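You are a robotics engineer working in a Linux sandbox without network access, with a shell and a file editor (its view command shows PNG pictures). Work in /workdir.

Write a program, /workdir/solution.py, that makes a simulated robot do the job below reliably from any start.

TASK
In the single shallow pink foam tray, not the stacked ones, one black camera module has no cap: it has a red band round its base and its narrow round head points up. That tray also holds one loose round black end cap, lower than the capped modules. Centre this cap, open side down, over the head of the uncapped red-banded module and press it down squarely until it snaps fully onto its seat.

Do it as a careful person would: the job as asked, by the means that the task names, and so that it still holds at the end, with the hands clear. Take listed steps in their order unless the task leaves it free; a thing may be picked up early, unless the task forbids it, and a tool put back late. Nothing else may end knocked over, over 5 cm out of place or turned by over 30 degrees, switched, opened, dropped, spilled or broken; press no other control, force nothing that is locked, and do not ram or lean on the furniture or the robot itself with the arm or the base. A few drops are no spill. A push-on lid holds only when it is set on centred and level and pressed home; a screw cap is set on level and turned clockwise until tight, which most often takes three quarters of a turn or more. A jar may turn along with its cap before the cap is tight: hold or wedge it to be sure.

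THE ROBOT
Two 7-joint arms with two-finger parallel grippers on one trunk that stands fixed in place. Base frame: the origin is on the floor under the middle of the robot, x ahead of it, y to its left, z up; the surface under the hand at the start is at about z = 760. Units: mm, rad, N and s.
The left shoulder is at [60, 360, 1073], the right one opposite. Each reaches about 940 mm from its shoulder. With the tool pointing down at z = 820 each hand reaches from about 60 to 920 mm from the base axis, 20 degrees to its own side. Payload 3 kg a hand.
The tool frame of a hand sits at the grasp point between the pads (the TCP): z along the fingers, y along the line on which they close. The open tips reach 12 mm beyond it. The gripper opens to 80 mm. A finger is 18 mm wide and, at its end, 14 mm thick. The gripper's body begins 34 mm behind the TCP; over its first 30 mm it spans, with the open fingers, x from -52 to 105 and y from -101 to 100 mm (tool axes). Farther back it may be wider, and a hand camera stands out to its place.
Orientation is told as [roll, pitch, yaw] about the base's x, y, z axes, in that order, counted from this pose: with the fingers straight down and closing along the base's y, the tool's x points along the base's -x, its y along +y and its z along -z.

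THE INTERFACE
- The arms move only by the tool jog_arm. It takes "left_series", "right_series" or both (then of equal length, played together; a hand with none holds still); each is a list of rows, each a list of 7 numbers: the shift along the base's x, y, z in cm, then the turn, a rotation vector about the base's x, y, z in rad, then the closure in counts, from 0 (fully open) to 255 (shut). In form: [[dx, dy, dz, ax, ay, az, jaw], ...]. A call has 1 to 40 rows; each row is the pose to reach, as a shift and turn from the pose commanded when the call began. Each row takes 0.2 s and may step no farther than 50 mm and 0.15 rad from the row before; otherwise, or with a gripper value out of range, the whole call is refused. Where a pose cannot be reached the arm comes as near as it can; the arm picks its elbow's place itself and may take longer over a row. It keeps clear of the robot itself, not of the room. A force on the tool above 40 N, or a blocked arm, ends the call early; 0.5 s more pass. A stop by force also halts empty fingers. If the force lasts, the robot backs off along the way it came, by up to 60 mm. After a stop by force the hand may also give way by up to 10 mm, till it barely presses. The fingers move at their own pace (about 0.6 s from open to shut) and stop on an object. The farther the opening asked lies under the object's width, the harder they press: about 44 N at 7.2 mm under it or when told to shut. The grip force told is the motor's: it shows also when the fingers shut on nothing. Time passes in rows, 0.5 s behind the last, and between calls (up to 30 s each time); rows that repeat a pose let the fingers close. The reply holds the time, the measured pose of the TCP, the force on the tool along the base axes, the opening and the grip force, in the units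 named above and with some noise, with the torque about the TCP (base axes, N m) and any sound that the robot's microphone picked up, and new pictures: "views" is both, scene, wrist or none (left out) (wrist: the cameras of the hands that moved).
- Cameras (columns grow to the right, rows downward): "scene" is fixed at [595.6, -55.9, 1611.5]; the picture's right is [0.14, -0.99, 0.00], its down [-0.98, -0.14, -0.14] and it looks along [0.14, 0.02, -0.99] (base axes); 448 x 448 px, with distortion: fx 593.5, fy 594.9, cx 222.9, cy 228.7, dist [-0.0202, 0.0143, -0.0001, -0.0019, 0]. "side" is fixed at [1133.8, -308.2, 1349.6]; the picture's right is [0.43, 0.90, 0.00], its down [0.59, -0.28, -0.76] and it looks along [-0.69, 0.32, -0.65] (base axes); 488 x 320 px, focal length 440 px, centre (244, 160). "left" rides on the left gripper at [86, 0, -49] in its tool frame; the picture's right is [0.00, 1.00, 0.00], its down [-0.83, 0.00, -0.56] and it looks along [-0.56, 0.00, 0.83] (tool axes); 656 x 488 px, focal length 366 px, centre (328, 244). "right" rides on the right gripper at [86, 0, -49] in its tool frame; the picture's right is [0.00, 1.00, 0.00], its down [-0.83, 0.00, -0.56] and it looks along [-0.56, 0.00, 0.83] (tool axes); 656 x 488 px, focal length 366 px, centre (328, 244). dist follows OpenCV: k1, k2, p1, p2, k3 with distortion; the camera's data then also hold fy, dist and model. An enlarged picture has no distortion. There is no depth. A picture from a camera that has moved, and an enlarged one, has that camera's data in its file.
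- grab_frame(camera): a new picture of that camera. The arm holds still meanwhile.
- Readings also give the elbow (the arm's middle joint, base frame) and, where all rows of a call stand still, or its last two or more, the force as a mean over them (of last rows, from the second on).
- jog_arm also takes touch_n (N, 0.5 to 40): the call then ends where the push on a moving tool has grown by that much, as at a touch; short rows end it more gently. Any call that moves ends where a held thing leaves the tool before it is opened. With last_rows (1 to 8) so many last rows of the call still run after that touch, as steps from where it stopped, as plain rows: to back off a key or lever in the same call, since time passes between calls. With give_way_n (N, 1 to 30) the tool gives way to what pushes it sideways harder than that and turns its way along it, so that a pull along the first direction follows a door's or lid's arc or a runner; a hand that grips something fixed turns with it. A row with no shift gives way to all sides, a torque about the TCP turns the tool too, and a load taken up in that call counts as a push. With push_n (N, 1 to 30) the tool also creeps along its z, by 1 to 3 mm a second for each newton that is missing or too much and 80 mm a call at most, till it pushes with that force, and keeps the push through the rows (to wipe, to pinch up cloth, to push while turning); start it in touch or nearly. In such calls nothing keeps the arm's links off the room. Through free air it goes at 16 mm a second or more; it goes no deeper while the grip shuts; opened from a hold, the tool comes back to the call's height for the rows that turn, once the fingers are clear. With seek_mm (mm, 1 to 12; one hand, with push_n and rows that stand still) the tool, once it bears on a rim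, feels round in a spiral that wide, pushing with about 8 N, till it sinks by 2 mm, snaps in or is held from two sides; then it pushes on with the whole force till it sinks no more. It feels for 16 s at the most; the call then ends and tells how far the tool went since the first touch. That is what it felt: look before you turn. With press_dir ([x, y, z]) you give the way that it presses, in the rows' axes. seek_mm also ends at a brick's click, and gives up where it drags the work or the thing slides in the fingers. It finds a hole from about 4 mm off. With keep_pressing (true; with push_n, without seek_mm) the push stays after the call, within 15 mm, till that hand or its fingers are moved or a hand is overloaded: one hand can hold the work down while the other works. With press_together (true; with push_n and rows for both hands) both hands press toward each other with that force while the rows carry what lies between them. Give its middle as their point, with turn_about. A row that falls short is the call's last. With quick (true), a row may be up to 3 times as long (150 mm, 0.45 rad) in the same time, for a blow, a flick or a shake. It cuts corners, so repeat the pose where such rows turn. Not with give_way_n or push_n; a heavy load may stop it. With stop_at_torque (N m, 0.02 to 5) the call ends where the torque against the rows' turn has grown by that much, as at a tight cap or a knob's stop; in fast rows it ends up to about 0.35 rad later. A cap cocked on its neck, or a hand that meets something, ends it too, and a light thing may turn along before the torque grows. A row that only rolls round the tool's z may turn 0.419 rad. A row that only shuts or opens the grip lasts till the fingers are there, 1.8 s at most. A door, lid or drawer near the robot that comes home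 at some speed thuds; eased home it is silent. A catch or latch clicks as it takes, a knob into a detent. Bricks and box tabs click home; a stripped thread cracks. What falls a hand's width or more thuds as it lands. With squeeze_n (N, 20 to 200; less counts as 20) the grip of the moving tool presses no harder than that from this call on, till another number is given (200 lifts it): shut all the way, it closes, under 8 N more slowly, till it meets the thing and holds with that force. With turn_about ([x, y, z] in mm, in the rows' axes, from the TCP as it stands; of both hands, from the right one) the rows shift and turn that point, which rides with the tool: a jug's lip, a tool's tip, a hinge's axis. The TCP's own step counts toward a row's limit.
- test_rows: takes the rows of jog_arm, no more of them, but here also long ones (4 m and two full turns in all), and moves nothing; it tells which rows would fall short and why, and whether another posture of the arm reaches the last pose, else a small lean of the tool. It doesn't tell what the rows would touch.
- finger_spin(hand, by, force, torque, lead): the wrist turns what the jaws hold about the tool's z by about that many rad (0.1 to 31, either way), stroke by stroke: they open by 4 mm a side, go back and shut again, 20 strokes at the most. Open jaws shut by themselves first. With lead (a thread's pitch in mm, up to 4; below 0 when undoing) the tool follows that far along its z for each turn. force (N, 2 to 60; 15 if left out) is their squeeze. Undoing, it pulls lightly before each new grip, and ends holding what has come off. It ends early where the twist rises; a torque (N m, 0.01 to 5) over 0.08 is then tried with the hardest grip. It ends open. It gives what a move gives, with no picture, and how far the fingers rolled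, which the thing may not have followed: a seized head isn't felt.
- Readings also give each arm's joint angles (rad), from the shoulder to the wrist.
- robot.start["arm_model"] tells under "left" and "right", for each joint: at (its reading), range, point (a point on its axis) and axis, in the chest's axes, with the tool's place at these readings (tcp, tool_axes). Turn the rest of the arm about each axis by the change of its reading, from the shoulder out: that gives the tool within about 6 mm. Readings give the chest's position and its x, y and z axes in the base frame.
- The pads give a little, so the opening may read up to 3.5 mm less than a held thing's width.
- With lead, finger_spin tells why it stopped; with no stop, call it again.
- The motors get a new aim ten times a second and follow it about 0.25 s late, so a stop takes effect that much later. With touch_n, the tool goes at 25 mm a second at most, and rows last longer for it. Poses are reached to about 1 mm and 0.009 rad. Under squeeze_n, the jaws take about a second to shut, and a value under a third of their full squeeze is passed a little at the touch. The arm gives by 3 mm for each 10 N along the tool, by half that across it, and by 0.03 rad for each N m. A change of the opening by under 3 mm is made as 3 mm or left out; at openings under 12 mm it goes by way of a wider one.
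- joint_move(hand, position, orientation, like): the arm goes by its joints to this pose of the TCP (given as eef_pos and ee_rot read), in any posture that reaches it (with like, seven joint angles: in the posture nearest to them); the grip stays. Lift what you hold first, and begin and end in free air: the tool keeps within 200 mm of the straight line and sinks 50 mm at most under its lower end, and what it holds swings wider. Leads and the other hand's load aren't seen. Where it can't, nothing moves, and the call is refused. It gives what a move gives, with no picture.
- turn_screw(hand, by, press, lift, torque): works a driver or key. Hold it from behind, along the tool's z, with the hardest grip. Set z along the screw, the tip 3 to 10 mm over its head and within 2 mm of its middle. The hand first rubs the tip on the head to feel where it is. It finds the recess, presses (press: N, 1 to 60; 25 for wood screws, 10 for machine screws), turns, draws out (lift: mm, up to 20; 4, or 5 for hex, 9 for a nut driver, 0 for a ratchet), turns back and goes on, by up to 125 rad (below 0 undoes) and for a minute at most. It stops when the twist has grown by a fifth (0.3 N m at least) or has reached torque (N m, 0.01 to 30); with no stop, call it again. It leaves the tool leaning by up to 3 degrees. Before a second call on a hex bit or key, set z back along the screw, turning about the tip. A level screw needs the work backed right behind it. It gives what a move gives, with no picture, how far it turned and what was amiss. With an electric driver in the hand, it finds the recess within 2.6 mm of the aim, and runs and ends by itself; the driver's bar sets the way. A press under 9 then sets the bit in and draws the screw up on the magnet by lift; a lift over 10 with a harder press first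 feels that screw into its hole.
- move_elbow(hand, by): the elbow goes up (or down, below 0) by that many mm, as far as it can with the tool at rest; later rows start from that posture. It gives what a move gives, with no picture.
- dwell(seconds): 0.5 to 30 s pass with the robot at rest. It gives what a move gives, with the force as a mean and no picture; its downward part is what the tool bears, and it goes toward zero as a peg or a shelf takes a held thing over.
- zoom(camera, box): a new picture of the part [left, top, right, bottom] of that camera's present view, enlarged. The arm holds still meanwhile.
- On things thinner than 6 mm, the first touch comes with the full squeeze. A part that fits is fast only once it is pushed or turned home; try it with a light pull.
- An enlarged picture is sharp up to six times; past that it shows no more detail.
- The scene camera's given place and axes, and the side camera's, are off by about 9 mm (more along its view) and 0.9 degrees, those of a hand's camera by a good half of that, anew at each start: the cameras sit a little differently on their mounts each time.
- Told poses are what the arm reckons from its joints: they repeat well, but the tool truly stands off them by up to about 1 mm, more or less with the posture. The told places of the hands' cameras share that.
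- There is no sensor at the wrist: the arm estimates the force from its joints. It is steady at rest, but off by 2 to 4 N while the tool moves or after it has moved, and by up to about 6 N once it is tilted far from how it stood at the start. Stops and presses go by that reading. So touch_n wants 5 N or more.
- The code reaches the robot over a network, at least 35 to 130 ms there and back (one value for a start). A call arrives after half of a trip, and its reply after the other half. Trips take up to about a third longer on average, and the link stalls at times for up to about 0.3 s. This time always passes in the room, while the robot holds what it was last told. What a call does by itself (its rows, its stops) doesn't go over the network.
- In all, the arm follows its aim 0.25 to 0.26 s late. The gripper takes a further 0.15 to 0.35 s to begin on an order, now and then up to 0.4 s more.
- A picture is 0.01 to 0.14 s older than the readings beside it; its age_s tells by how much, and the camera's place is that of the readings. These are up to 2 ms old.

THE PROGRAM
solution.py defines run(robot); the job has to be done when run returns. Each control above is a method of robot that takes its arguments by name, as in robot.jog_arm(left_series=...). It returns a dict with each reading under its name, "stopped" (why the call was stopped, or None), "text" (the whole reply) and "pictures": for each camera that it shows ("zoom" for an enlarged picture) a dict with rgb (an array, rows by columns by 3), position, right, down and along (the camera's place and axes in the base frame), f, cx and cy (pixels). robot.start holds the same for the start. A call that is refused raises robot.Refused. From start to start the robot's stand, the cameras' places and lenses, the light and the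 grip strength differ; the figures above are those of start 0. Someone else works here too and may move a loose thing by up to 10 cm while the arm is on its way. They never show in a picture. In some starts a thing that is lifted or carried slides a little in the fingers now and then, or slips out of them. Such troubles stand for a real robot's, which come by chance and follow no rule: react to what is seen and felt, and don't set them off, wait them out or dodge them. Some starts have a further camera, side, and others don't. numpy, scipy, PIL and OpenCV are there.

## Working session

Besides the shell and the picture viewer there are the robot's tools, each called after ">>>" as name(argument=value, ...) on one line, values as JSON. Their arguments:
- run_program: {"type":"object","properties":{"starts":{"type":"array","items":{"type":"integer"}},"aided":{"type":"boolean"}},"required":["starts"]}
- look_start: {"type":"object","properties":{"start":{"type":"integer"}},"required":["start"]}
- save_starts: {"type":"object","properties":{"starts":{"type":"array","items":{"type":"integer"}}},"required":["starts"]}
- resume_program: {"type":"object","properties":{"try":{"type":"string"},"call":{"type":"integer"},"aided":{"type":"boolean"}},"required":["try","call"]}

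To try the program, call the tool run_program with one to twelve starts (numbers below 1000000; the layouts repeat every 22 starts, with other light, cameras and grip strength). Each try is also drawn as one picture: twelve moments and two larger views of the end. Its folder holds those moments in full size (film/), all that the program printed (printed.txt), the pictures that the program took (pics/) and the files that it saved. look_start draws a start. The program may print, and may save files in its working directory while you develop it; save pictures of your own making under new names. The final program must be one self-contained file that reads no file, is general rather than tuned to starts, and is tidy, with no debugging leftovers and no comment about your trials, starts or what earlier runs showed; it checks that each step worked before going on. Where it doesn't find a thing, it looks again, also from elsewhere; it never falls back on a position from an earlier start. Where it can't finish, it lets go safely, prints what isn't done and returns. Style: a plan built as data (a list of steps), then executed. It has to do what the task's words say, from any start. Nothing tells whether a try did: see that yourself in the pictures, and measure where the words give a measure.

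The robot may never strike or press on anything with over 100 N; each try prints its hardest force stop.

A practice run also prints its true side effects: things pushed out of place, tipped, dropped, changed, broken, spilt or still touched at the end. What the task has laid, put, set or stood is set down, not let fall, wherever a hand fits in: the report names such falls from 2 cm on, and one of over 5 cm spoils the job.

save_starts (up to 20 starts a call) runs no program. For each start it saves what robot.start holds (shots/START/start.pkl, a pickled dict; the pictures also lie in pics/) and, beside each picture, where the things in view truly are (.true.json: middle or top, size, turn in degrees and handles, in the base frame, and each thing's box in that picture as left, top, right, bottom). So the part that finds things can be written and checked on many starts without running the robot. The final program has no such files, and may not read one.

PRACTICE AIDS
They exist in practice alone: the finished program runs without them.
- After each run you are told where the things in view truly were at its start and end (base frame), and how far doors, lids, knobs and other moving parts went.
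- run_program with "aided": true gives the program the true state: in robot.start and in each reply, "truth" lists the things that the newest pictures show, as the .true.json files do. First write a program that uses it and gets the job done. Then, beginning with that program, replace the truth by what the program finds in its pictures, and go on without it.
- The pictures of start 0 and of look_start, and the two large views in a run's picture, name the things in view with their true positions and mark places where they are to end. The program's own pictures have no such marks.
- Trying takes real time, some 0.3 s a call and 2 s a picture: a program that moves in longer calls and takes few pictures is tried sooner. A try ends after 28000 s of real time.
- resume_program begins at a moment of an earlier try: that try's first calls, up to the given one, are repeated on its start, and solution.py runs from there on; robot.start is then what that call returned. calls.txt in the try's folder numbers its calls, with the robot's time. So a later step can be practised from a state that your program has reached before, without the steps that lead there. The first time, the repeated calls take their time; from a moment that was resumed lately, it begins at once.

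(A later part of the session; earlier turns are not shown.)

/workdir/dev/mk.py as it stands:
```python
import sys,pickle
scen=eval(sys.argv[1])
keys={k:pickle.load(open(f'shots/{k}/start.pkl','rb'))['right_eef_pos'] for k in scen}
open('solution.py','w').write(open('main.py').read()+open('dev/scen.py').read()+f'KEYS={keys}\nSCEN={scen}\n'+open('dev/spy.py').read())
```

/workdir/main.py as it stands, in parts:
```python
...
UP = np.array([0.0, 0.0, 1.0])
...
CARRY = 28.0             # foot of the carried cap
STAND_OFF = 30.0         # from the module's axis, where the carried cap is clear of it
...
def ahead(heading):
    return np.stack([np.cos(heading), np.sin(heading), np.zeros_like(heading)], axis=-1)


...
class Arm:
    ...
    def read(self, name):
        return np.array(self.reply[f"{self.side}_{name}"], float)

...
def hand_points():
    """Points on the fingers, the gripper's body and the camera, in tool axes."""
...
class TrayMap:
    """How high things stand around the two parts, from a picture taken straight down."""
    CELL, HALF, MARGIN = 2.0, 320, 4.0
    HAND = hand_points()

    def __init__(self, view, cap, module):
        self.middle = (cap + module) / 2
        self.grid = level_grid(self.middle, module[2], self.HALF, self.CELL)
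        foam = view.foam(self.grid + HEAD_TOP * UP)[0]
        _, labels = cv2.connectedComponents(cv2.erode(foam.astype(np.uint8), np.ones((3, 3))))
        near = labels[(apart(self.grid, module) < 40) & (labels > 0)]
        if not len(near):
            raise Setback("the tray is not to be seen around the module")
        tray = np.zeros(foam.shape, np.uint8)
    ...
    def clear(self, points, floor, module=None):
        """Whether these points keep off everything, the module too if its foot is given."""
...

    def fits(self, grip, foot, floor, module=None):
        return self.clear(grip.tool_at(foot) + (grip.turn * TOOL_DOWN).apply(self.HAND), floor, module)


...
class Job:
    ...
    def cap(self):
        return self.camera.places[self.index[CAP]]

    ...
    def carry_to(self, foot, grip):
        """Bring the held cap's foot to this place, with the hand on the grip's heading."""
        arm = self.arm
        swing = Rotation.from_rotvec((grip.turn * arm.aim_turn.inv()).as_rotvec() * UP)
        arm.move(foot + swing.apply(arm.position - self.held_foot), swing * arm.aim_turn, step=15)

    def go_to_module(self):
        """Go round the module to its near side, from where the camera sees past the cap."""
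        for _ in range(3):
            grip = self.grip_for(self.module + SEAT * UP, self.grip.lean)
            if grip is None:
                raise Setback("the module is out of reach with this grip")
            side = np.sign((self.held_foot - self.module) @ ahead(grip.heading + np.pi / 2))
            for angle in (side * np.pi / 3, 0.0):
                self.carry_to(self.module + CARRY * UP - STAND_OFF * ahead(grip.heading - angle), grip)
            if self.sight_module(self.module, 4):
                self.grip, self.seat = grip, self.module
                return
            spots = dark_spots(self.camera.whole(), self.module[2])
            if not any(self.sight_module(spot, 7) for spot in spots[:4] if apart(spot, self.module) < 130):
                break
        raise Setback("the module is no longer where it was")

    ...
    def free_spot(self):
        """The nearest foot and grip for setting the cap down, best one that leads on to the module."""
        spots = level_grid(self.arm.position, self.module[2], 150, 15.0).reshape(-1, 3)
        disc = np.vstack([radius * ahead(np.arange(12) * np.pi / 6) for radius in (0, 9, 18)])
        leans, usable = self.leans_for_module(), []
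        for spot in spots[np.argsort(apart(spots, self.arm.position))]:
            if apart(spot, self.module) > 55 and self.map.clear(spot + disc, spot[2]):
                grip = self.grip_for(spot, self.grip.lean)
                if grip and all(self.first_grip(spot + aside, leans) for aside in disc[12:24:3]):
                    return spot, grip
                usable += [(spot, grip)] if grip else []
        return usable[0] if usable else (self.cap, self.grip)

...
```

View /workdir/dev/a.png

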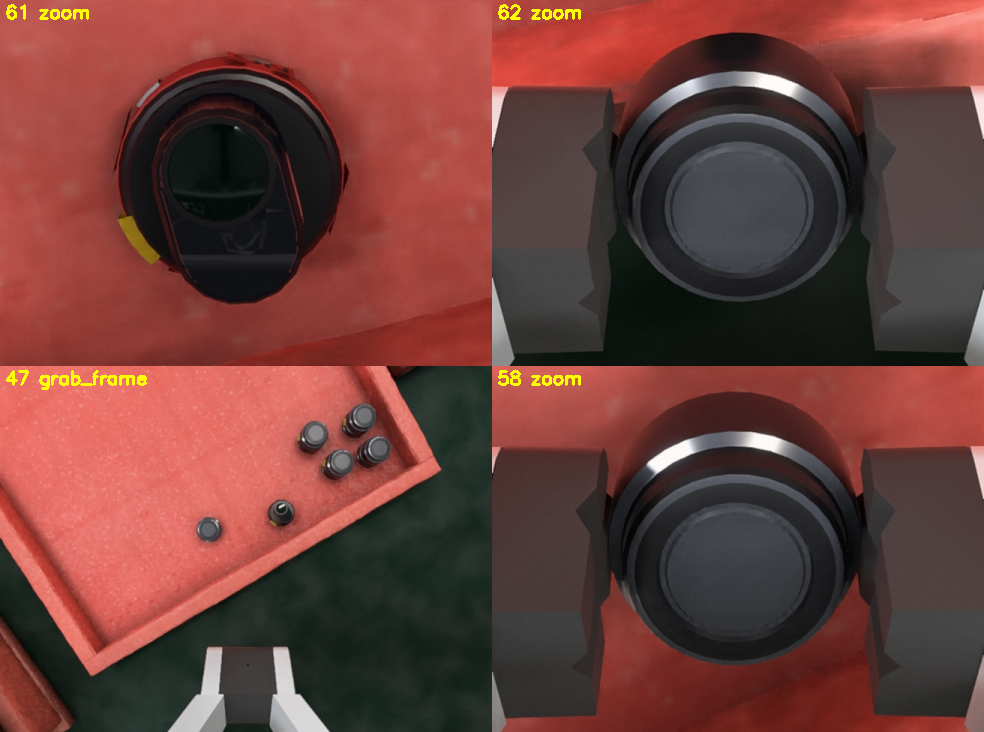

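```bash
cd /workdir && cp main.py dev/main_v4.py && python - <<'E'
s=open('main.py').read()
s=s.replace('''    def fits(self, grip, foot, floor, module=None):
''','''    def is_free(self, foot):
        """Whether there is bare floor for a cap at this foot, and a little around it."""
        return self.clear(foot + self.DISC, foot[2])

    def fits(self, grip, foot, floor, module=None):
''')
s=s.replace('''    HAND = hand_points()
''','''    HAND = hand_points()
    DISC = np.vstack([radius * ahead(np.arange(12) * np.pi / 6) for radius in (0, 9, 18)])
''')
s=s.replace('''    def go_to_module(self):
        """Go round the module to its near side, from where the camera sees past the cap."""
''','''    def way_round(self, heading):
        """Stops that lead round the module toward its near side, as far as there is free floor."""
        side = np.sign((self.held_foot - self.module) @ ahead(heading + np.pi / 2))
        beside, *further = self.module - STAND_OFF * ahead(heading - side * np.radians([90, 60, 0]))
        return [stop for stop in further if self.map.is_free(stop)] or [beside]

    def go_to_module(self):
        """Stop short of the module, where the camera sees it past the cap."""
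''')
s=s.replace('''            side = np.sign((self.held_foot - self.module) @ ahead(grip.heading + np.pi / 2))
            for angle in (side * np.pi / 3, 0.0):
                self.carry_to(self.module + CARRY * UP - STAND_OFF * ahead(grip.heading - angle), grip)
''','''            for stop in self.way_round(grip.heading):
                self.carry_to(stop + CARRY * UP, grip)
''')
s=s.replace('''        disc = np.vstack([radius * ahead(np.arange(12) * np.pi / 6) for radius in (0, 9, 18)])
''','''        around = 9 * ahead(np.arange(4) * np.pi / 2)
''')
s=s.replace("self.map.clear(spot + disc, spot[2])","self.map.is_free(spot)").replace("for aside in disc[12:24:3]","for aside in around")
open('main.py','w').write(s)
E
diff dev/main_v4.py main.py; python dev/mk.py "{17:('drop_end',-22.5,13,28),12:('easy',865),13:('easy',865),20:('drop',),23:('easy',865)}"; cat dev/spy.py; cat dev/summ.sh
```

```text
521a522
>     DISC = np.vstack([radius * ahead(np.arange(12) * np.pi / 6) for radius in (0, 9, 18)])
553a555,558
>     def is_free(self, foot):
>         """Whether there is bare floor for a cap at this foot, and a little around it."""
>         return self.clear(foot + self.DISC, foot[2])
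> 
781a787,792
>     def way_round(self, heading):
>         """Stops that lead round the module toward its near side, as far as there is free floor."""
>         side = np.sign((self.held_foot - self.module) @ ahead(heading + np.pi / 2))
>         beside, *further = self.module - STAND_OFF * ahead(heading - side * np.radians([90, 60, 0]))
>         return [stop for stop in further if self.map.is_free(stop)] or [beside]
> 
783c794
<         """Go round the module to its near side, from where the camera sees past the cap."""
---
>         """Stop short of the module, where the camera sees it past the cap."""
788,790c799,800
<             side = np.sign((self.held_foot - self.module) @ ahead(grip.heading + np.pi / 2))
<             for angle in (side * np.pi / 3, 0.0):
<                 self.carry_to(self.module + CARRY * UP - STAND_OFF * ahead(grip.heading - angle), grip)
---
>             for stop in self.way_round(grip.heading):
>                 self.carry_to(stop + CARRY * UP, grip)
889c899
<         disc = np.vstack([radius * ahead(np.arange(12) * np.pi / 6) for radius in (0, 9, 18)])
---
>         around = 9 * ahead(np.arange(4) * np.pi / 2)
892c902
<             if apart(spot, self.module) > 55 and self.map.clear(spot + disc, spot[2]):
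---
>             if apart(spot, self.module) > 55 and self.map.is_free(spot):
894c904
<                 if grip and all(self.first_grip(spot + aside, leans) for aside in disc[12:24:3]):
---
>                 if grip and all(self.first_grip(spot + aside, leans) for aside in around):


# ---- development only
import pickle, sys, time
np.set_printoptions(suppress=True)
_run = run
class Spy:
    def __init__(s, robot): s.r=robot; s.start=robot.start; s.Refused=robot.Refused; s.n=0; s.truth=None
    def __getattr__(s, name):
        def call(**kw):
            r=getattr(s.r,name)(**kw); s.n+=1; LOG.append((name,kw,r)); s.truth=r.get('truth',s.truth)
            if name=='jog_arm':
                side='right' if 'right_series' in kw else 'left'
                D(f"#{s.n} t{r['time']} {side[0]}",r[side+'_eef_pos'],r[side+'_ee_rot'],'F',r[side+'_contact_force'],'w',r[side+'_grip_width'],'q4',r[side+'_joint angles'][3],{k:v for k,v in kw.items() if 'series' not in k} or '',r.get('heard',''),(r['stopped'] or '')[:80])
            return r
        return call
LOG=[]; DET=[]
def D(*a): DET.append(' '.join(str(x) for x in a))
_fit=fit_part; _note=HandCamera.note; _band=band_share; _pair=Job.measure_pair
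def fit_part(view,shape,guess,*a,**k):
    f=_fit(view,shape,guess,*a,**k)
    if f.quality>.3: D('     fit','CAP' if shape is CAP else 'MOD',f.foot.round(2),'tilt',np.degrees(f.axis[:2]).round(1),'q',round(f.quality,2))
    return f
def band_share(view,foot):
    b=_band(view,foot); D('     band',round(b,2)); return b
def note(self,*a,**k):
    i=_note(self,*a,**k); D('     mount',self.mount[:3].round(1),self.mount[3:].round(4),'place',i,self.places[i].round(2)); return i
HandCamera.note=note
def truth(spy):
    T=spy.truth or []; red=[t for t in T if 'red' in t['name']]
    caps=[t for t in T if t['name']=='round cap' and (t['centre'][2]!=785 and t['centre'][2]<900 or red and apart(t['centre'],red[0]['centre'])<20)]
    return [(t['centre'],t['tilt']) for t in red+caps] or ''
def pair(self):
    cap,o=_pair(self); h=self.grip.heading
    D('   PAIR out/side/up',np.array([o@ahead(h),o@ahead(h+np.pi/2),o[2]]).round(2),'tilt',np.degrees([cap.axis@ahead(h),cap.axis@ahead(h+np.pi/2)]).round(1),'seat',self.seat.round(2),truth(self.arm.robot)); return cap,o
Job.measure_pair=pair
def _wrap(n,f,need):
    def g(job): D('STEP',n,job.grip and np.degrees([job.grip.heading,job.grip.lean]).round(0),truth(job.arm.robot)); f(job)
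    return Step(n,g,need)
_slip=Job.slips_over_head
def slip(self,h):
    r=_slip(self,h); D('   SLIP',r,'lag',round(self.arm.position[2]-self.arm.aim[2],1)); return r
Job.slips_over_head=slip
PLAN=[_wrap(*p) for p in PLAN]; LET_GO=[_wrap(*p) for p in LET_GO]
_print=print
def print(*a): D('PRINT',*a); _print(*a)
def run(robot):
    try: _run(Spy(robot))
    finally:
        open('detail.txt','w').write('\n'.join(DET)+'\n'); pickle.dump((robot.start,LOG),open('log.pkl','wb'))
#!/bin/bash
# usage: summ.sh RUNPREFIX
for r in runs/$1_*; do echo "== $r"; grep -A2 "SLIP" $r/detail.txt >/dev/null; awk '/PAIR/{p=$0; n++; if(s){print "      ->",substr($0,21,30); s=0}} /SLIP/{print "  n="n, substr(p,21,48), $0; s=1} /PRINT/{print}' $r/detail.txt | cut -c1-170; done
```

>>> run_program(starts=[17,12,13,20,23], aided=true)

```text
start 17: the program ran to its end; ended at 131 s after 93 calls; force stops 0; side effects: none; picture: runs/033_start17/film.png
truly, at the start (base frame, mm): red-banded reject module middle [790.0, -50.0, 778.0], turned -90.0 degrees; round cap middle [757.0, -201.0, 785.0], turned 80.0 degrees; camera module middle [757.0, -201.0, 778.0], turned 80.0 degrees; round cap middle [764.0, -166.0, 785.0], turned -150.0 degrees; camera module middle [764.0, -166.0, 778.0], turned -150.0 degrees; round cap middle [789.0, -203.0, 785.0], turned -140.0 degrees; camera module middle [789.0, -203.0, 778.0], turned -140.0 degrees; round cap middle [798.0, -158.0, 785.0], turned -145.0 degrees; camera module middle [798.0, -158.0, 778.0], turned -145.0 degrees; camera module middle [878.0, -286.0, 823.0], turned -97.0 degrees; camera module middle [878.0, -319.0, 823.0], turned -81.0 degrees; camera module middle [877.0, -353.0, 823.0], turned -88.0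 degrees; camera module middle [912.0, -286.0, 823.0], turned -93.0 degrees; camera module middle [876.0, -386.0, 823.0], turned -84.0 degrees; camera module middle [911.0, -319.0, 823.0], turned -90.0 degrees; camera module middle [910.0, -354.0, 823.0], turned -90.0 degrees
truly, at the end (base frame, mm): red-banded reject module middle [791.0, -51.0, 778.0], turned -90.0 degrees; round cap middle [791.0, -51.0, 785.0], turned -74.0 degrees; round cap middle [798.0, -158.0, 785.0], turned -145.0 degrees; round cap middle [764.0, -166.0, 785.0], turned -150.0 degrees; camera module middle [798.0, -158.0, 778.0], turned -145.0 degrees; camera module middle [764.0, -166.0, 778.0], turned -150.0 degrees; round cap middle [757.0, -201.0, 785.0], turned 80.0 degrees; round cap middle [789.0, -203.0, 785.0], turned -140.0 degrees; camera module middle [757.0, -201.0, 778.0], turned 80.0 degrees; camera module middle [789.0, -203.0, 778.0], turned -140.0 degrees; foam work tray middle [931.0, -51.0, 774.0], turned -90.0 degrees; camera module middle [878.0, -286.0, 823.0], turned -97.0 degrees; camera module middle [912.0, -286.0, 823.0], turned -93.0 degrees; camera module middle [878.0, -319.0, 823.0], turned -81.0 degrees; camera module middle [945.0, -286.0, 823.0], turned -93.0 degrees; camera module middle [911.0, -319.0, 823.0], turned -90.0 degrees
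scenario ('drop_end', -22.5, 13, 28)
LANDED [([790.0, -50.0, 778.0], 0), ([775.0, -28.0, 774.0], 0)]
could not centre the cap and set it over the head: the cap slipped out of the fingers
cap +0.1 mm over its seat, tilted 0.1 degrees, snap heard
done: the cap is snapped onto the red-banded module

start 12: the program ran to its end; ended at 107 s after 75 calls; force stops 0; side effects: none; picture: runs/033_start12/film.png
truly, at the start (base frame, mm): red-banded reject module middle [790.0, -50.0, 778.0], turned -90.0 degrees; round cap middle [757.0, -201.0, 785.0], turned 80.0 degrees; camera module middle [757.0, -201.0, 778.0], turned 80.0 degrees; round cap middle [789.0, -203.0, 785.0], turned -140.0 degrees; round cap middle [764.0, -166.0, 785.0], turned -150.0 degrees; camera module middle [789.0, -203.0, 778.0], turned -140.0 degrees; camera module middle [764.0, -166.0, 778.0], turned -150.0 degrees; camera module middle [878.0, -286.0, 823.0], turned -97.0 degrees; camera module middle [878.0, -319.0, 823.0], turned -81.0 degrees; round cap middle [798.0, -158.0, 785.0], turned -145.0 degrees; camera module middle [877.0, -353.0, 823.0], turned -88.0 degrees; camera module middle [798.0, -158.0, 778.0], turned -145.0 degrees; camera module middle [876.0, -386.0, 823.0], turned -84.0 degrees; camera module middle [877.0, -420.0, 823.0], turned -87.0 degrees; camera module middle [911.0, -319.0, 823.0], turned -90.0 degrees; camera module middle [912.0, -286.0, 823.0], turned -93.0 degrees
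truly, at the end (base frame, mm): red-banded reject module middle [792.0, -50.0, 778.0], turned -91.0 degrees; round cap middle [792.0, -50.0, 785.0], turned -109.0 degrees; round cap middle [764.0, -166.0, 785.0], turned -150.0 degrees; round cap middle [798.0, -158.0, 785.0], turned -145.0 degrees; camera module middle [764.0, -166.0, 778.0], turned -150.0 degrees; camera module middle [798.0, -158.0, 778.0], turned -145.0 degrees; round cap middle [757.0, -201.0, 785.0], turned 80.0 degrees; round cap middle [789.0, -203.0, 785.0], turned -140.0 degrees; camera module middle [757.0, -201.0, 778.0], turned 80.0 degrees; camera module middle [789.0, -203.0, 778.0], turned -140.0 degrees; foam work tray middle [931.0, -51.0, 774.0], turned -90.0 degrees; camera module middle [878.0, -286.0, 823.0], turned -97.0 degrees; camera module middle [912.0, -286.0, 823.0], turned -93.0 degrees; camera module middle [878.0, -319.0, 823.0], turned -81.0 degrees; camera module middle [945.0, -286.0, 823.0], turned -93.0 degrees; camera module middle [911.0, -319.0, 823.0], turned -90.0 degrees
scenario ('easy', 865)
could not carry the cap to the module: a move was stopped (stopped in row 5 (right hand): the held thing left the tool; the commanded pose is now the measured one)
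cap +0.3 mm over its seat, tilted 0.3 degrees, snap heard
done: the cap is snapped onto the red-banded module

start 13: the program ran to its end; ended at 70 s after 56 calls; force stops 0; side effects: none; picture: runs/033_start13/film.png
truly, at the start (base frame, mm): red-banded reject module middle [790.0, -50.0, 778.0], turned -90.0 degrees; round cap middle [757.0, -201.0, 785.0], turned 80.0 degrees; camera module middle [757.0, -201.0, 778.0], turned 80.0 degrees; round cap middle [764.0, -166.0, 785.0], turned -150.0 degrees; round cap middle [789.0, -203.0, 785.0], turned -140.0 degrees; camera module middle [764.0, -166.0, 778.0], turned -150.0 degrees; camera module middle [789.0, -203.0, 778.0], turned -140.0 degrees; round cap middle [798.0, -158.0, 785.0], turned -145.0 degrees; camera module middle [798.0, -158.0, 778.0], turned -145.0 degrees; camera module middle [878.0, -286.0, 823.0], turned -97.0 degrees; camera module middle [878.0, -319.0, 823.0], turned -81.0 degrees; camera module middle [877.0, -353.0, 823.0], turned -88.0 degrees; camera module middle [876.0, -386.0, 823.0], turned -84.0 degrees; camera module middle [877.0, -420.0, 823.0], turned -87.0 degrees; camera module middle [911.0, -319.0, 823.0], turned -90.0 degrees; camera module middle [876.0, -454.0, 823.0], turned -93.0 degrees
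truly, at the end (base frame, mm): red-banded reject module middle [791.0, -51.0, 778.0], turned -90.0 degrees; round cap middle [791.0, -51.0, 785.0], turned -95.0 degrees; round cap middle [798.0, -158.0, 785.0], turned -145.0 degrees; round cap middle [764.0, -166.0, 785.0], turned -150.0 degrees; camera module middle [798.0, -158.0, 778.0], turned -145.0 degrees; camera module middle [764.0, -166.0, 778.0], turned -150.0 degrees; round cap middle [757.0, -201.0, 785.0], turned 80.0 degrees; round cap middle [789.0, -203.0, 785.0], turned -140.0 degrees; camera module middle [757.0, -201.0, 778.0], turned 80.0 degrees; camera module middle [789.0, -203.0, 778.0], turned -140.0 degrees; foam work tray middle [931.0, -51.0, 774.0], turned -90.0 degrees; camera module middle [878.0, -286.0, 823.0], turned -97.0 degrees; camera module middle [912.0, -286.0, 823.0], turned -93.0 degrees; camera module middle [878.0, -319.0, 823.0], turned -81.0 degrees; camera module middle [945.0, -286.0, 823.0], turned -93.0 degrees; camera module middle [911.0, -319.0, 823.0], turned -90.0 degrees
scenario ('easy', 865)
cap -0.2 mm over its seat, tilted 0.4 degrees, snap heard
done: the cap is snapped onto the red-banded module

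start 20: the program ran to its end; ended at 116 s after 79 calls; force stops 0; side effects: none; picture: runs/033_start20/film.png
truly, at the start (base frame, mm): red-banded reject module middle [790.0, -50.0, 778.0], turned -90.0 degrees; round cap middle [757.0, -201.0, 785.0], turned 80.0 degrees; round cap middle [764.0, -166.0, 785.0], turned -150.0 degrees; camera module middle [757.0, -201.0, 778.0], turned 80.0 degrees; camera module middle [764.0, -166.0, 778.0], turned -150.0 degrees; round cap middle [789.0, -203.0, 785.0], turned -140.0 degrees; camera module middle [789.0, -203.0, 778.0], turned -140.0 degrees; round cap middle [798.0, -158.0, 785.0], turned -145.0 degrees; camera module middle [798.0, -158.0, 778.0], turned -145.0 degrees; camera module middle [878.0, -286.0, 823.0], turned -97.0 degrees; round cap middle [800.0, 40.0, 774.0], turned -90.0 degrees; camera module middle [878.0, -319.0, 823.0], turned -81.0 degrees; camera module middle [877.0, -353.0, 823.0], turned -88.0 degrees; camera module middle [912.0, -286.0, 823.0], turned -93.0 degrees; camera module middle [876.0, -386.0, 823.0], turned -84.0 degrees
truly, at the end (base frame, mm): red-banded reject module middle [792.0, -51.0, 778.0], turned -90.0 degrees; round cap middle [792.0, -51.0, 785.0], turned -52.0 degrees; round cap middle [798.0, -158.0, 785.0], turned -145.0 degrees; round cap middle [764.0, -166.0, 785.0], turned -150.0 degrees; camera module middle [798.0, -158.0, 778.0], turned -145.0 degrees; camera module middle [764.0, -166.0, 778.0], turned -150.0 degrees; round cap middle [757.0, -201.0, 785.0], turned 80.0 degrees; round cap middle [789.0, -203.0, 785.0], turned -140.0 degrees; camera module middle [757.0, -201.0, 778.0], turned 80.0 degrees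; camera module middle [789.0, -203.0, 778.0], turned -140.0 degrees; foam work tray middle [931.0, -51.0, 774.0], turned -90.0 degrees; camera module middle [878.0, -286.0, 823.0], turned -97.0 degrees; camera module middle [912.0, -286.0, 823.0], turned -93.0 degrees; camera module middle [878.0, -319.0, 823.0], turned -81.0 degrees; camera module middle [945.0, -286.0, 823.0], turned -93.0 degrees; camera module middle [911.0, -319.0, 823.0], turned -90.0 degrees
scenario ('drop',)
could not centre the cap and set it over the head: the cap slipped out of the fingers
cap +0.3 mm over its seat, tilted 0.6 degrees, snap heard
done: the cap is snapped onto the red-banded module

start 23: the program ran to its end; ended at 64 s after 48 calls; force stops 0; side effects: none; picture: runs/033_start23/film.png
truly, at the start (base frame, mm): red-banded reject module middle [740.0, -50.0, 778.0], turned -90.0 degrees; round cap middle [750.0, 40.0, 774.0], turned -90.0 degrees; round cap middle [707.0, -201.0, 785.0], turned 80.0 degrees; camera module middle [707.0, -201.0, 778.0], turned 80.0 degrees; round cap middle [714.0, -166.0, 785.0], turned -150.0 degrees; camera module middle [714.0, -166.0, 778.0], turned -150.0 degrees; foam channel tray middle [909.0, 442.0, 953.0], turned -88.0 degrees; round cap middle [739.0, -203.0, 785.0], turned -140.0 degrees; foam stacking tray middle [910.0, 427.0, 918.0], turned -90.0 degrees; camera module middle [739.0, -203.0, 778.0], turned -140.0 degrees; round cap middle [748.0, -158.0, 785.0], turned -145.0 degrees; foam stacking tray middle [914.0, 424.0, 872.0], turned -91.0 degrees; camera module middle [748.0, -158.0, 778.0], turned -145.0 degrees; foam stacking tray middle [910.0, 420.0, 827.0], turned -90.0 degrees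; foam stacking tray middle [881.0, 409.0, 782.0], turned -88.0 degrees; camera module middle [828.0, -286.0, 823.0], turned -97.0 degrees
truly, at the end (base frame, mm): red-banded reject module middle [740.0, -50.0, 778.0], turned -90.0 degrees; round cap middle [740.0, -50.0, 785.0], turned -98.0 degrees; round cap middle [714.0, -166.0, 785.0], turned -150.0 degrees; round cap middle [748.0, -158.0, 785.0], turned -145.0 degrees; camera module middle [714.0, -166.0, 778.0], turned -150.0 degrees; camera module middle [748.0, -158.0, 778.0], turned -145.0 degrees; round cap middle [707.0, -201.0, 785.0], turned 80.0 degrees; round cap middle [739.0, -203.0, 785.0], turned -140.0 degrees; camera module middle [707.0, -201.0, 778.0], turned 80.0 degrees; camera module middle [739.0, -203.0, 778.0], turned -140.0 degrees; foam work tray middle [881.0, -51.0, 774.0], turned -90.0 degrees; round cap middle [997.0, -209.0, 785.0], turned -165.0 degrees; camera module middle [997.0, -209.0, 778.0], turned -165.0 degrees; round cap middle [1016.0, -186.0, 785.0], turned 180.0 degrees; round cap middle [1040.0, -60.0, 785.0], turned 160.0 degrees; round cap middle [991.0, 110.0, 785.0], turned -160.0 degrees
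scenario ('easy', 865)
cap +0.1 mm over its seat, tilted 0.4 degrees, snap heard
done: the cap is snapped onto the red-banded module
```

```bash
cd /workdir && for s in 17 12 13 20 23; do echo == $s; grep -A4 "STEP carry the cap to the module" runs/033_start$s/detail.txt | cut -c1-170 | head -12; done; grep -B3 -A6 "left the tool" runs/033_start12/detail.txt | cut -c1-200; python dev/mk.py "{17:('reloc','mod',-38,-48,'map the tray'),13:('reloc','mod',-44,20,'map the tray'),23:('reloc','mod',-42,-30,'map the tray')}"
```

```text
== 17
STEP carry the cap to the module [-23.  22.] [([790.0, -50.0, 778.0], 0), ([800.0, 39.0, 802.0], 1)]
#25 t39.6 l [787.0, -20.1, 810.5] [0.002, 0.389, 2.629] F [0.0, -0.6, 0.4] w 24.8 q4 1.182   
#26 t41.2 l [762.3, -36.2, 811.0] [0.003, 0.381, 2.631] F [-0.6, -0.3, -0.9] w 24.8 q4 1.274   
     fit MOD [789.35 -50.61 768.34] tilt [0. 0.] q 1.0
     mount [-0.5 -1.6  2.9] [0.0047 0.     0.0003] place 0 [789.59 -50.9  768.28]
--
STEP carry the cap to the module [-39.  22.] [([790.0, -50.0, 778.0], 0), ([774.0, -29.0, 802.0], 2)]
#60 t94.9 l [788.4, -21.0, 810.2] [0.003, 0.387, 2.628] F [-0.8, -0.5, -0.1] w 23.1 q4 1.171   
#61 t96.3 l [763.2, -36.0, 810.1] [0.005, 0.387, 2.628] F [0.3, -1.4, 0.2] w 23.1 q4 1.276   
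     fit MOD [789.47 -50.68 768.74] tilt [0. 0.] q 1.0
     mount [-0.5 -1.2  2.7] [0.0057 0.0003 0.0012] place 2 [789.53 -50.8  768.49]
== 12
STEP carry the cap to the module [28. 22.] [([790.0, -50.0, 778.0], 0), ([800.0, 40.0, 801.0], 1)]
#25 t36.9 r [776.3, -8.5, 811.7] [-0.002, 0.391, -2.71] F [-0.7, 0.0, -1.1] w 0.0 q4 1.339   stopped in row 5 (right hand): the held thing left the tool; the commanded po
PRINT could not carry the cap to the module: a move was stopped (stopped in row 5 (right hand): the held thing left the tool; the commanded pose is now the measured one)
STEP come to rest [28. 22.] [([790.0, -50.0, 778.0], 0), ([787.0, 13.0, 774.0], 0)]
#26 t38.5 r [776.2, -8.7, 811.3] [-0.002, 0.387, -2.71] F [-1.2, -0.7, -1.2] w 0.0 q4 1.335   
--
STEP carry the cap to the module [27. 22.] [([790.0, -50.0, 778.0], 0), ([787.0, 13.0, 802.0], 1)]
#52 t81.3 r [765.0, -32.7, 811.0] [0.002, 0.387, -2.735] F [-1.1, -0.9, -1.2] w 23.8 q4 1.454   
#53 t82.9 r [761.1, -62.4, 811.1] [0.002, 0.381, -2.735] F [-0.3, -1.7, 0.4] w 23.8 q4 1.532   
     fit MOD [788.85 -49.39 768.54] tilt [0. 0.] q 0.87
     mount [-5.4 -2.6 -1. ] [-0.0051 -0.0035  0.0036] place 2 [789.58 -49.84 768.28]
== 13
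STEP carry the cap to the module [-23.  22.] [([790.0, -50.0, 778.0], 0), ([800.0, 40.0, 801.0], 1)]
#25 t37.5 l [788.8, -17.3, 810.7] [-0.004, 0.382, 2.634] F [-1.3, -0.8, -1.0] w 24.9 q4 1.171   
#26 t38.9 l [763.0, -32.4, 810.1] [-0.004, 0.382, 2.634] F [0.3, -1.9, -0.7] w 24.9 q4 1.278   
     fit MOD [789.63 -48.84 768.89] tilt [0. 0.] q 1.0
     mount [-0.9  0.5  1.6] [0.0002 0.0052 0.0038] place 0 [790.1  -49.33 768.58]
== 20
STEP carry the cap to the module [-24.  22.] [([790.0, -50.0, 778.0], 0), ([800.0, 39.0, 774.0], 0)]
#27 t43.0 l [790.7, -21.8, 811.1] [0.004, 0.382, 2.632] F [-0.2, -0.5, 1.8] w 0.0 q4 1.147   
#28 t44.4 l [765.0, -37.6, 810.8] [0.004, 0.382, 2.632] F [1.7, 0.5, 1.2] w 0.0 q4 1.253   
     fit MOD [789.16 -51.32 768.53] tilt [0. 0.] q 1.0
     mount [1.1 6.  6.9] [-0.004   0.0001  0.0062] place 0 [789.92 -51.78 768.36]
--
STEP carry the cap to the module [-24.  22.] [([790.0, -50.0, 778.0], 0), ([799.0, 37.0, 802.0], 1)]
#56 t90.3 l [788.7, -22.2, 812.1] [0.0, 0.384, 2.632] F [0.0, 2.2, -0.6] w 24.6 q4 1.164   
#57 t91.7 l [763.2, -37.9, 811.7] [0.0, 0.384, 2.632] F [0.8, -0.2, -1.3] w 24.6 q4 1.267   
     fit MOD [789.63 -51.61 768.3 ] tilt [0. 0.] q 1.0
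     mount [1.3 6.3 7. ] [-0.0033 -0.0004  0.0068] place 2 [789.84 -51.75 768.35]
== 23
STEP carry the cap to the module [30. 22.] [([740.0, -50.0, 778.0], 0), ([751.0, 38.0, 803.0], 3)]
#25 t38.8 r [713.7, -35.0, 809.7] [-0.002, 0.388, -2.716] F [-1.1, 2.5, -1.4] w 24.4 q4 1.677   
#26 t40.4 r [711.2, -64.2, 809.6] [0.0, 0.382, -2.714] F [-0.5, 2.0, -1.8] w 24.4 q4 1.74   
     fit MOD [738.91 -51.53 768.4 ] tilt [0. 0.] q 0.88
     mount [ 0.1  6.7 -2.1] [-0.0016 -0.0007  0.0001] place 0 [739.38 -51.44 768.09]
#23 t35.3 r [798.8, 40.0, 810.7] [0.0, 0.385, -2.648] F [-0.6, -2.1, 0.5] w 24.6 q4 1.021   
     fit CAP [798.65  40.61 795.88] tilt [-0.7  0.1] q 0.78
STEP carry the cap to the module [28. 22.] [([790.0, -50.0, 778.0], 0), ([800.0, 40.0, 801.0], 1)]
#25 t36.9 r [776.3, -8.5, 811.7] [-0.002, 0.391, -2.71] F [-0.7, 0.0, -1.1] w 0.0 q4 1.339   stopped in row 5 (right hand): the held thing left the tool; the commanded pose 
PRINT could not carry the cap to the module: a move was stopped (stopped in row 5 (right hand): the held thing left the tool; the commanded pose is now the measured one)
STEP come to rest [28. 22.] [([790.0, -50.0, 778.0], 0), ([787.0, 13.0, 774.0], 0)]
#26 t38.5 r [776.2, -8.7, 811.3] [-0.002, 0.387, -2.71] F [-1.2, -0.7, -1.2] w 0.0 q4 1.335   
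STEP take the hand away [28. 22.] [([790.0, -50.0, 778.0], 0), ([787.0, 13.0, 774.0], 0)]
#27 t40.0 r [776.4, -8.8, 836.0] [-0.002, 0.387, -2.71] F [-1.9, -1.7, -0.8] w 0.0 q4 1.36   
#28 t41.8 r [741.1, -25.8, 940.0] [-0.002, 0.387, -2.71] F [-0.7, -1.0, 0.0] w 0.0 q4 1.607   
STEP park the idle arm [28. 22.] [([790.0, -50.0, 778.0], 0), ([787.0, 13.0, 774.0], 0)]
```

>>> run_program(starts=[17,13,23], aided=true)

```text
start 17: the program ran to its end; ended at 88 s after 63 calls; force stops 0; side effects: none; picture: runs/034_start17/film.png
truly, at the start (base frame, mm): red-banded reject module middle [790.0, -50.0, 778.0], turned -90.0 degrees; round cap middle [757.0, -201.0, 785.0], turned 80.0 degrees; camera module middle [757.0, -201.0, 778.0], turned 80.0 degrees; round cap middle [764.0, -166.0, 785.0], turned -150.0 degrees; camera module middle [764.0, -166.0, 778.0], turned -150.0 degrees; round cap middle [789.0, -203.0, 785.0], turned -140.0 degrees; camera module middle [789.0, -203.0, 778.0], turned -140.0 degrees; round cap middle [798.0, -158.0, 785.0], turned -145.0 degrees; camera module middle [798.0, -158.0, 778.0], turned -145.0 degrees; camera module middle [878.0, -286.0, 823.0], turned -97.0 degrees; camera module middle [878.0, -319.0, 823.0], turned -81.0 degrees; camera module middle [877.0, -353.0, 823.0], turned -88.0 degrees; camera module middle [912.0, -286.0, 823.0], turned -93.0 degrees; camera module middle [876.0, -386.0, 823.0], turned -84.0 degrees; camera module middle [911.0, -319.0, 823.0], turned -90.0 degrees; camera module middle [910.0, -354.0, 823.0], turned -90.0 degrees
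truly, at the end (base frame, mm): red-banded reject module middle [751.0, -102.0, 778.0], turned -93.0 degrees; round cap middle [751.0, -102.0, 785.0], turned -76.0 degrees; round cap middle [763.0, -167.0, 785.0], turned -150.0 degrees; round cap middle [797.0, -159.0, 785.0], turned -145.0 degrees; camera module middle [763.0, -167.0, 778.0], turned -150.0 degrees; camera module middle [797.0, -159.0, 778.0], turned -145.0 degrees; round cap middle [756.0, -202.0, 785.0], turned 80.0 degrees; camera module middle [756.0, -202.0, 778.0], turned 80.0 degrees; round cap middle [788.0, -204.0, 785.0], turned -140.0 degrees; camera module middle [788.0, -204.0, 778.0], turned -140.0 degrees; foam work tray middle [929.0, -52.0, 774.0], turned -90.0 degrees; camera module middle [878.0, -286.0, 823.0], turned -97.0 degrees; camera module middle [912.0, -286.0, 823.0], turned -93.0 degrees; camera module middle [878.0, -319.0, 823.0], turned -81.0 degrees; camera module middle [945.0, -286.0, 823.0], turned -93.0 degrees; camera module middle [911.0, -319.0, 823.0], turned -90.0 degrees
scenario ('reloc', 'mod', -38, -48, 'map the tray')
cap +0.2 mm over its seat, tilted 0.5 degrees, snap heard
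done: the cap is snapped onto the red-banded module

start 13: the program ran to its end; ended at 675 s after 490 calls; force stops 0; side effects: none; picture: runs/034_start13/film.png
truly, at the start (base frame, mm): red-banded reject module middle [790.0, -50.0, 778.0], turned -90.0 degrees; round cap middle [757.0, -201.0, 785.0], turned 80.0 degrees; camera module middle [757.0, -201.0, 778.0], turned 80.0 degrees; round cap middle [764.0, -166.0, 785.0], turned -150.0 degrees; round cap middle [789.0, -203.0, 785.0], turned -140.0 degrees; camera module middle [764.0, -166.0, 778.0], turned -150.0 degrees; camera module middle [789.0, -203.0, 778.0], turned -140.0 degrees; round cap middle [798.0, -158.0, 785.0], turned -145.0 degrees; camera module middle [798.0, -158.0, 778.0], turned -145.0 degrees; camera module middle [878.0, -286.0, 823.0], turned -97.0 degrees; camera module middle [878.0, -319.0, 823.0], turned -81.0 degrees; camera module middle [877.0, -353.0, 823.0], turned -88.0 degrees; camera module middle [876.0, -386.0, 823.0], turned -84.0 degrees; camera module middle [877.0, -420.0, 823.0], turned -87.0 degrees; camera module middle [911.0, -319.0, 823.0], turned -90.0 degrees; camera module middle [876.0, -454.0, 823.0], turned -93.0 degrees
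truly, at the end (base frame, mm): red-banded reject module middle [738.0, -120.0, 778.0], turned -99.0 degrees; round cap middle [794.0, 34.0, 774.0], turned -89.0 degrees; round cap middle [761.0, -173.0, 785.0], turned -149.0 degrees; round cap middle [795.0, -164.0, 785.0], turned -144.0 degrees; camera module middle [761.0, -173.0, 778.0], turned -149.0 degrees; camera module middle [795.0, -164.0, 778.0], turned -144.0 degrees; round cap middle [755.0, -208.0, 785.0], turned 81.0 degrees; camera module middle [755.0, -208.0, 778.0], turned 81.0 degrees; round cap middle [787.0, -209.0, 785.0], turned -139.0 degrees; camera module middle [787.0, -209.0, 778.0], turned -139.0 degrees; foam work tray middle [926.0, -55.0, 774.0], turned -89.0 degrees; camera module middle [878.0, -286.0, 823.0], turned -97.0 degrees; camera module middle [912.0, -286.0, 823.0], turned -93.0 degrees; camera module middle [878.0, -319.0, 823.0], turned -81.0 degrees; camera module middle [945.0, -286.0, 823.0], turned -93.0 degrees; camera module middle [911.0, -319.0, 823.0], turned -90.0 degrees
scenario ('reloc', 'mod', -44, 20, 'map the tray')
could not go over the cap: the cap is no longer where it was
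could not find the module and the loose cap: the uncapped module and the loose cap were not both found
could not find the module and the loose cap: the uncapped module and the loose cap were not both found
could not find the module and the loose cap: the uncapped module and the loose cap were not both found
could not find the module and the loose cap: the uncapped module and the loose cap were not both found
could not find the module and the loose cap: the uncapped module and the loose cap were not both found
could not find the module and the loose cap: the uncapped module and the loose cap were not both found
could not choose a grip: the hand has no room or no reach at the module
not done: the cap is not known to be snapped onto the red-banded module

start 23: the program ran to its end; ended at 128 s after 87 calls; force stops 0; side effects: none; picture: runs/034_start23/film.png
truly, at the start (base frame, mm): red-banded reject module middle [740.0, -50.0, 778.0], turned -90.0 degrees; round cap middle [750.0, 40.0, 774.0], turned -90.0 degrees; round cap middle [707.0, -201.0, 785.0], turned 80.0 degrees; camera module middle [707.0, -201.0, 778.0], turned 80.0 degrees; round cap middle [714.0, -166.0, 785.0], turned -150.0 degrees; camera module middle [714.0, -166.0, 778.0], turned -150.0 degrees; foam channel tray middle [909.0, 442.0, 953.0], turned -88.0 degrees; round cap middle [739.0, -203.0, 785.0], turned -140.0 degrees; foam stacking tray middle [910.0, 427.0, 918.0], turned -90.0 degrees; camera module middle [739.0, -203.0, 778.0], turned -140.0 degrees; round cap middle [748.0, -158.0, 785.0], turned -145.0 degrees; foam stacking tray middle [914.0, 424.0, 872.0], turned -91.0 degrees; camera module middle [748.0, -158.0, 778.0], turned -145.0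 degrees; foam stacking tray middle [910.0, 420.0, 827.0], turned -90.0 degrees; foam stacking tray middle [881.0, 409.0, 782.0], turned -88.0 degrees; camera module middle [828.0, -286.0, 823.0], turned -97.0 degrees
truly, at the end (base frame, mm): red-banded reject module middle [700.0, -81.0, 778.0], turned -91.0 degrees; round cap middle [700.0, -81.0, 785.0], turned -123.0 degrees; round cap middle [714.0, -166.0, 785.0], turned -150.0 degrees; camera module middle [714.0, -166.0, 778.0], turned -150.0 degrees; round cap middle [748.0, -158.0, 785.0], turned -145.0 degrees; round cap middle [707.0, -201.0, 785.0], turned 80.0 degrees; camera module middle [748.0, -158.0, 778.0], turned -145.0 degrees; camera module middle [707.0, -201.0, 778.0], turned 80.0 degrees; round cap middle [739.0, -203.0, 785.0], turned -140.0 degrees; camera module middle [739.0, -203.0, 778.0], turned -140.0 degrees; foam work tray middle [881.0, -51.0, 774.0], turned -90.0 degrees; round cap middle [997.0, -209.0, 785.0], turned -165.0 degrees; camera module middle [997.0, -209.0, 778.0], turned -165.0 degrees; round cap middle [1016.0, -186.0, 785.0], turned 180.0 degrees; camera module middle [1016.0, -186.0, 778.0], turned 180.0 degrees; round cap middle [1040.0, -60.0, 785.0], turned 160.0 degrees
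scenario ('reloc', 'mod', -42, -30, 'map the tray')
could not carry the cap to the module: a move was stopped (stopped in row 6 (right hand): the held thing left the tool; the commanded pose is now the measured one)
cap -0.3 mm over its seat, tilted 0.6 degrees, snap heard
done: the cap is snapped onto the red-banded module
```

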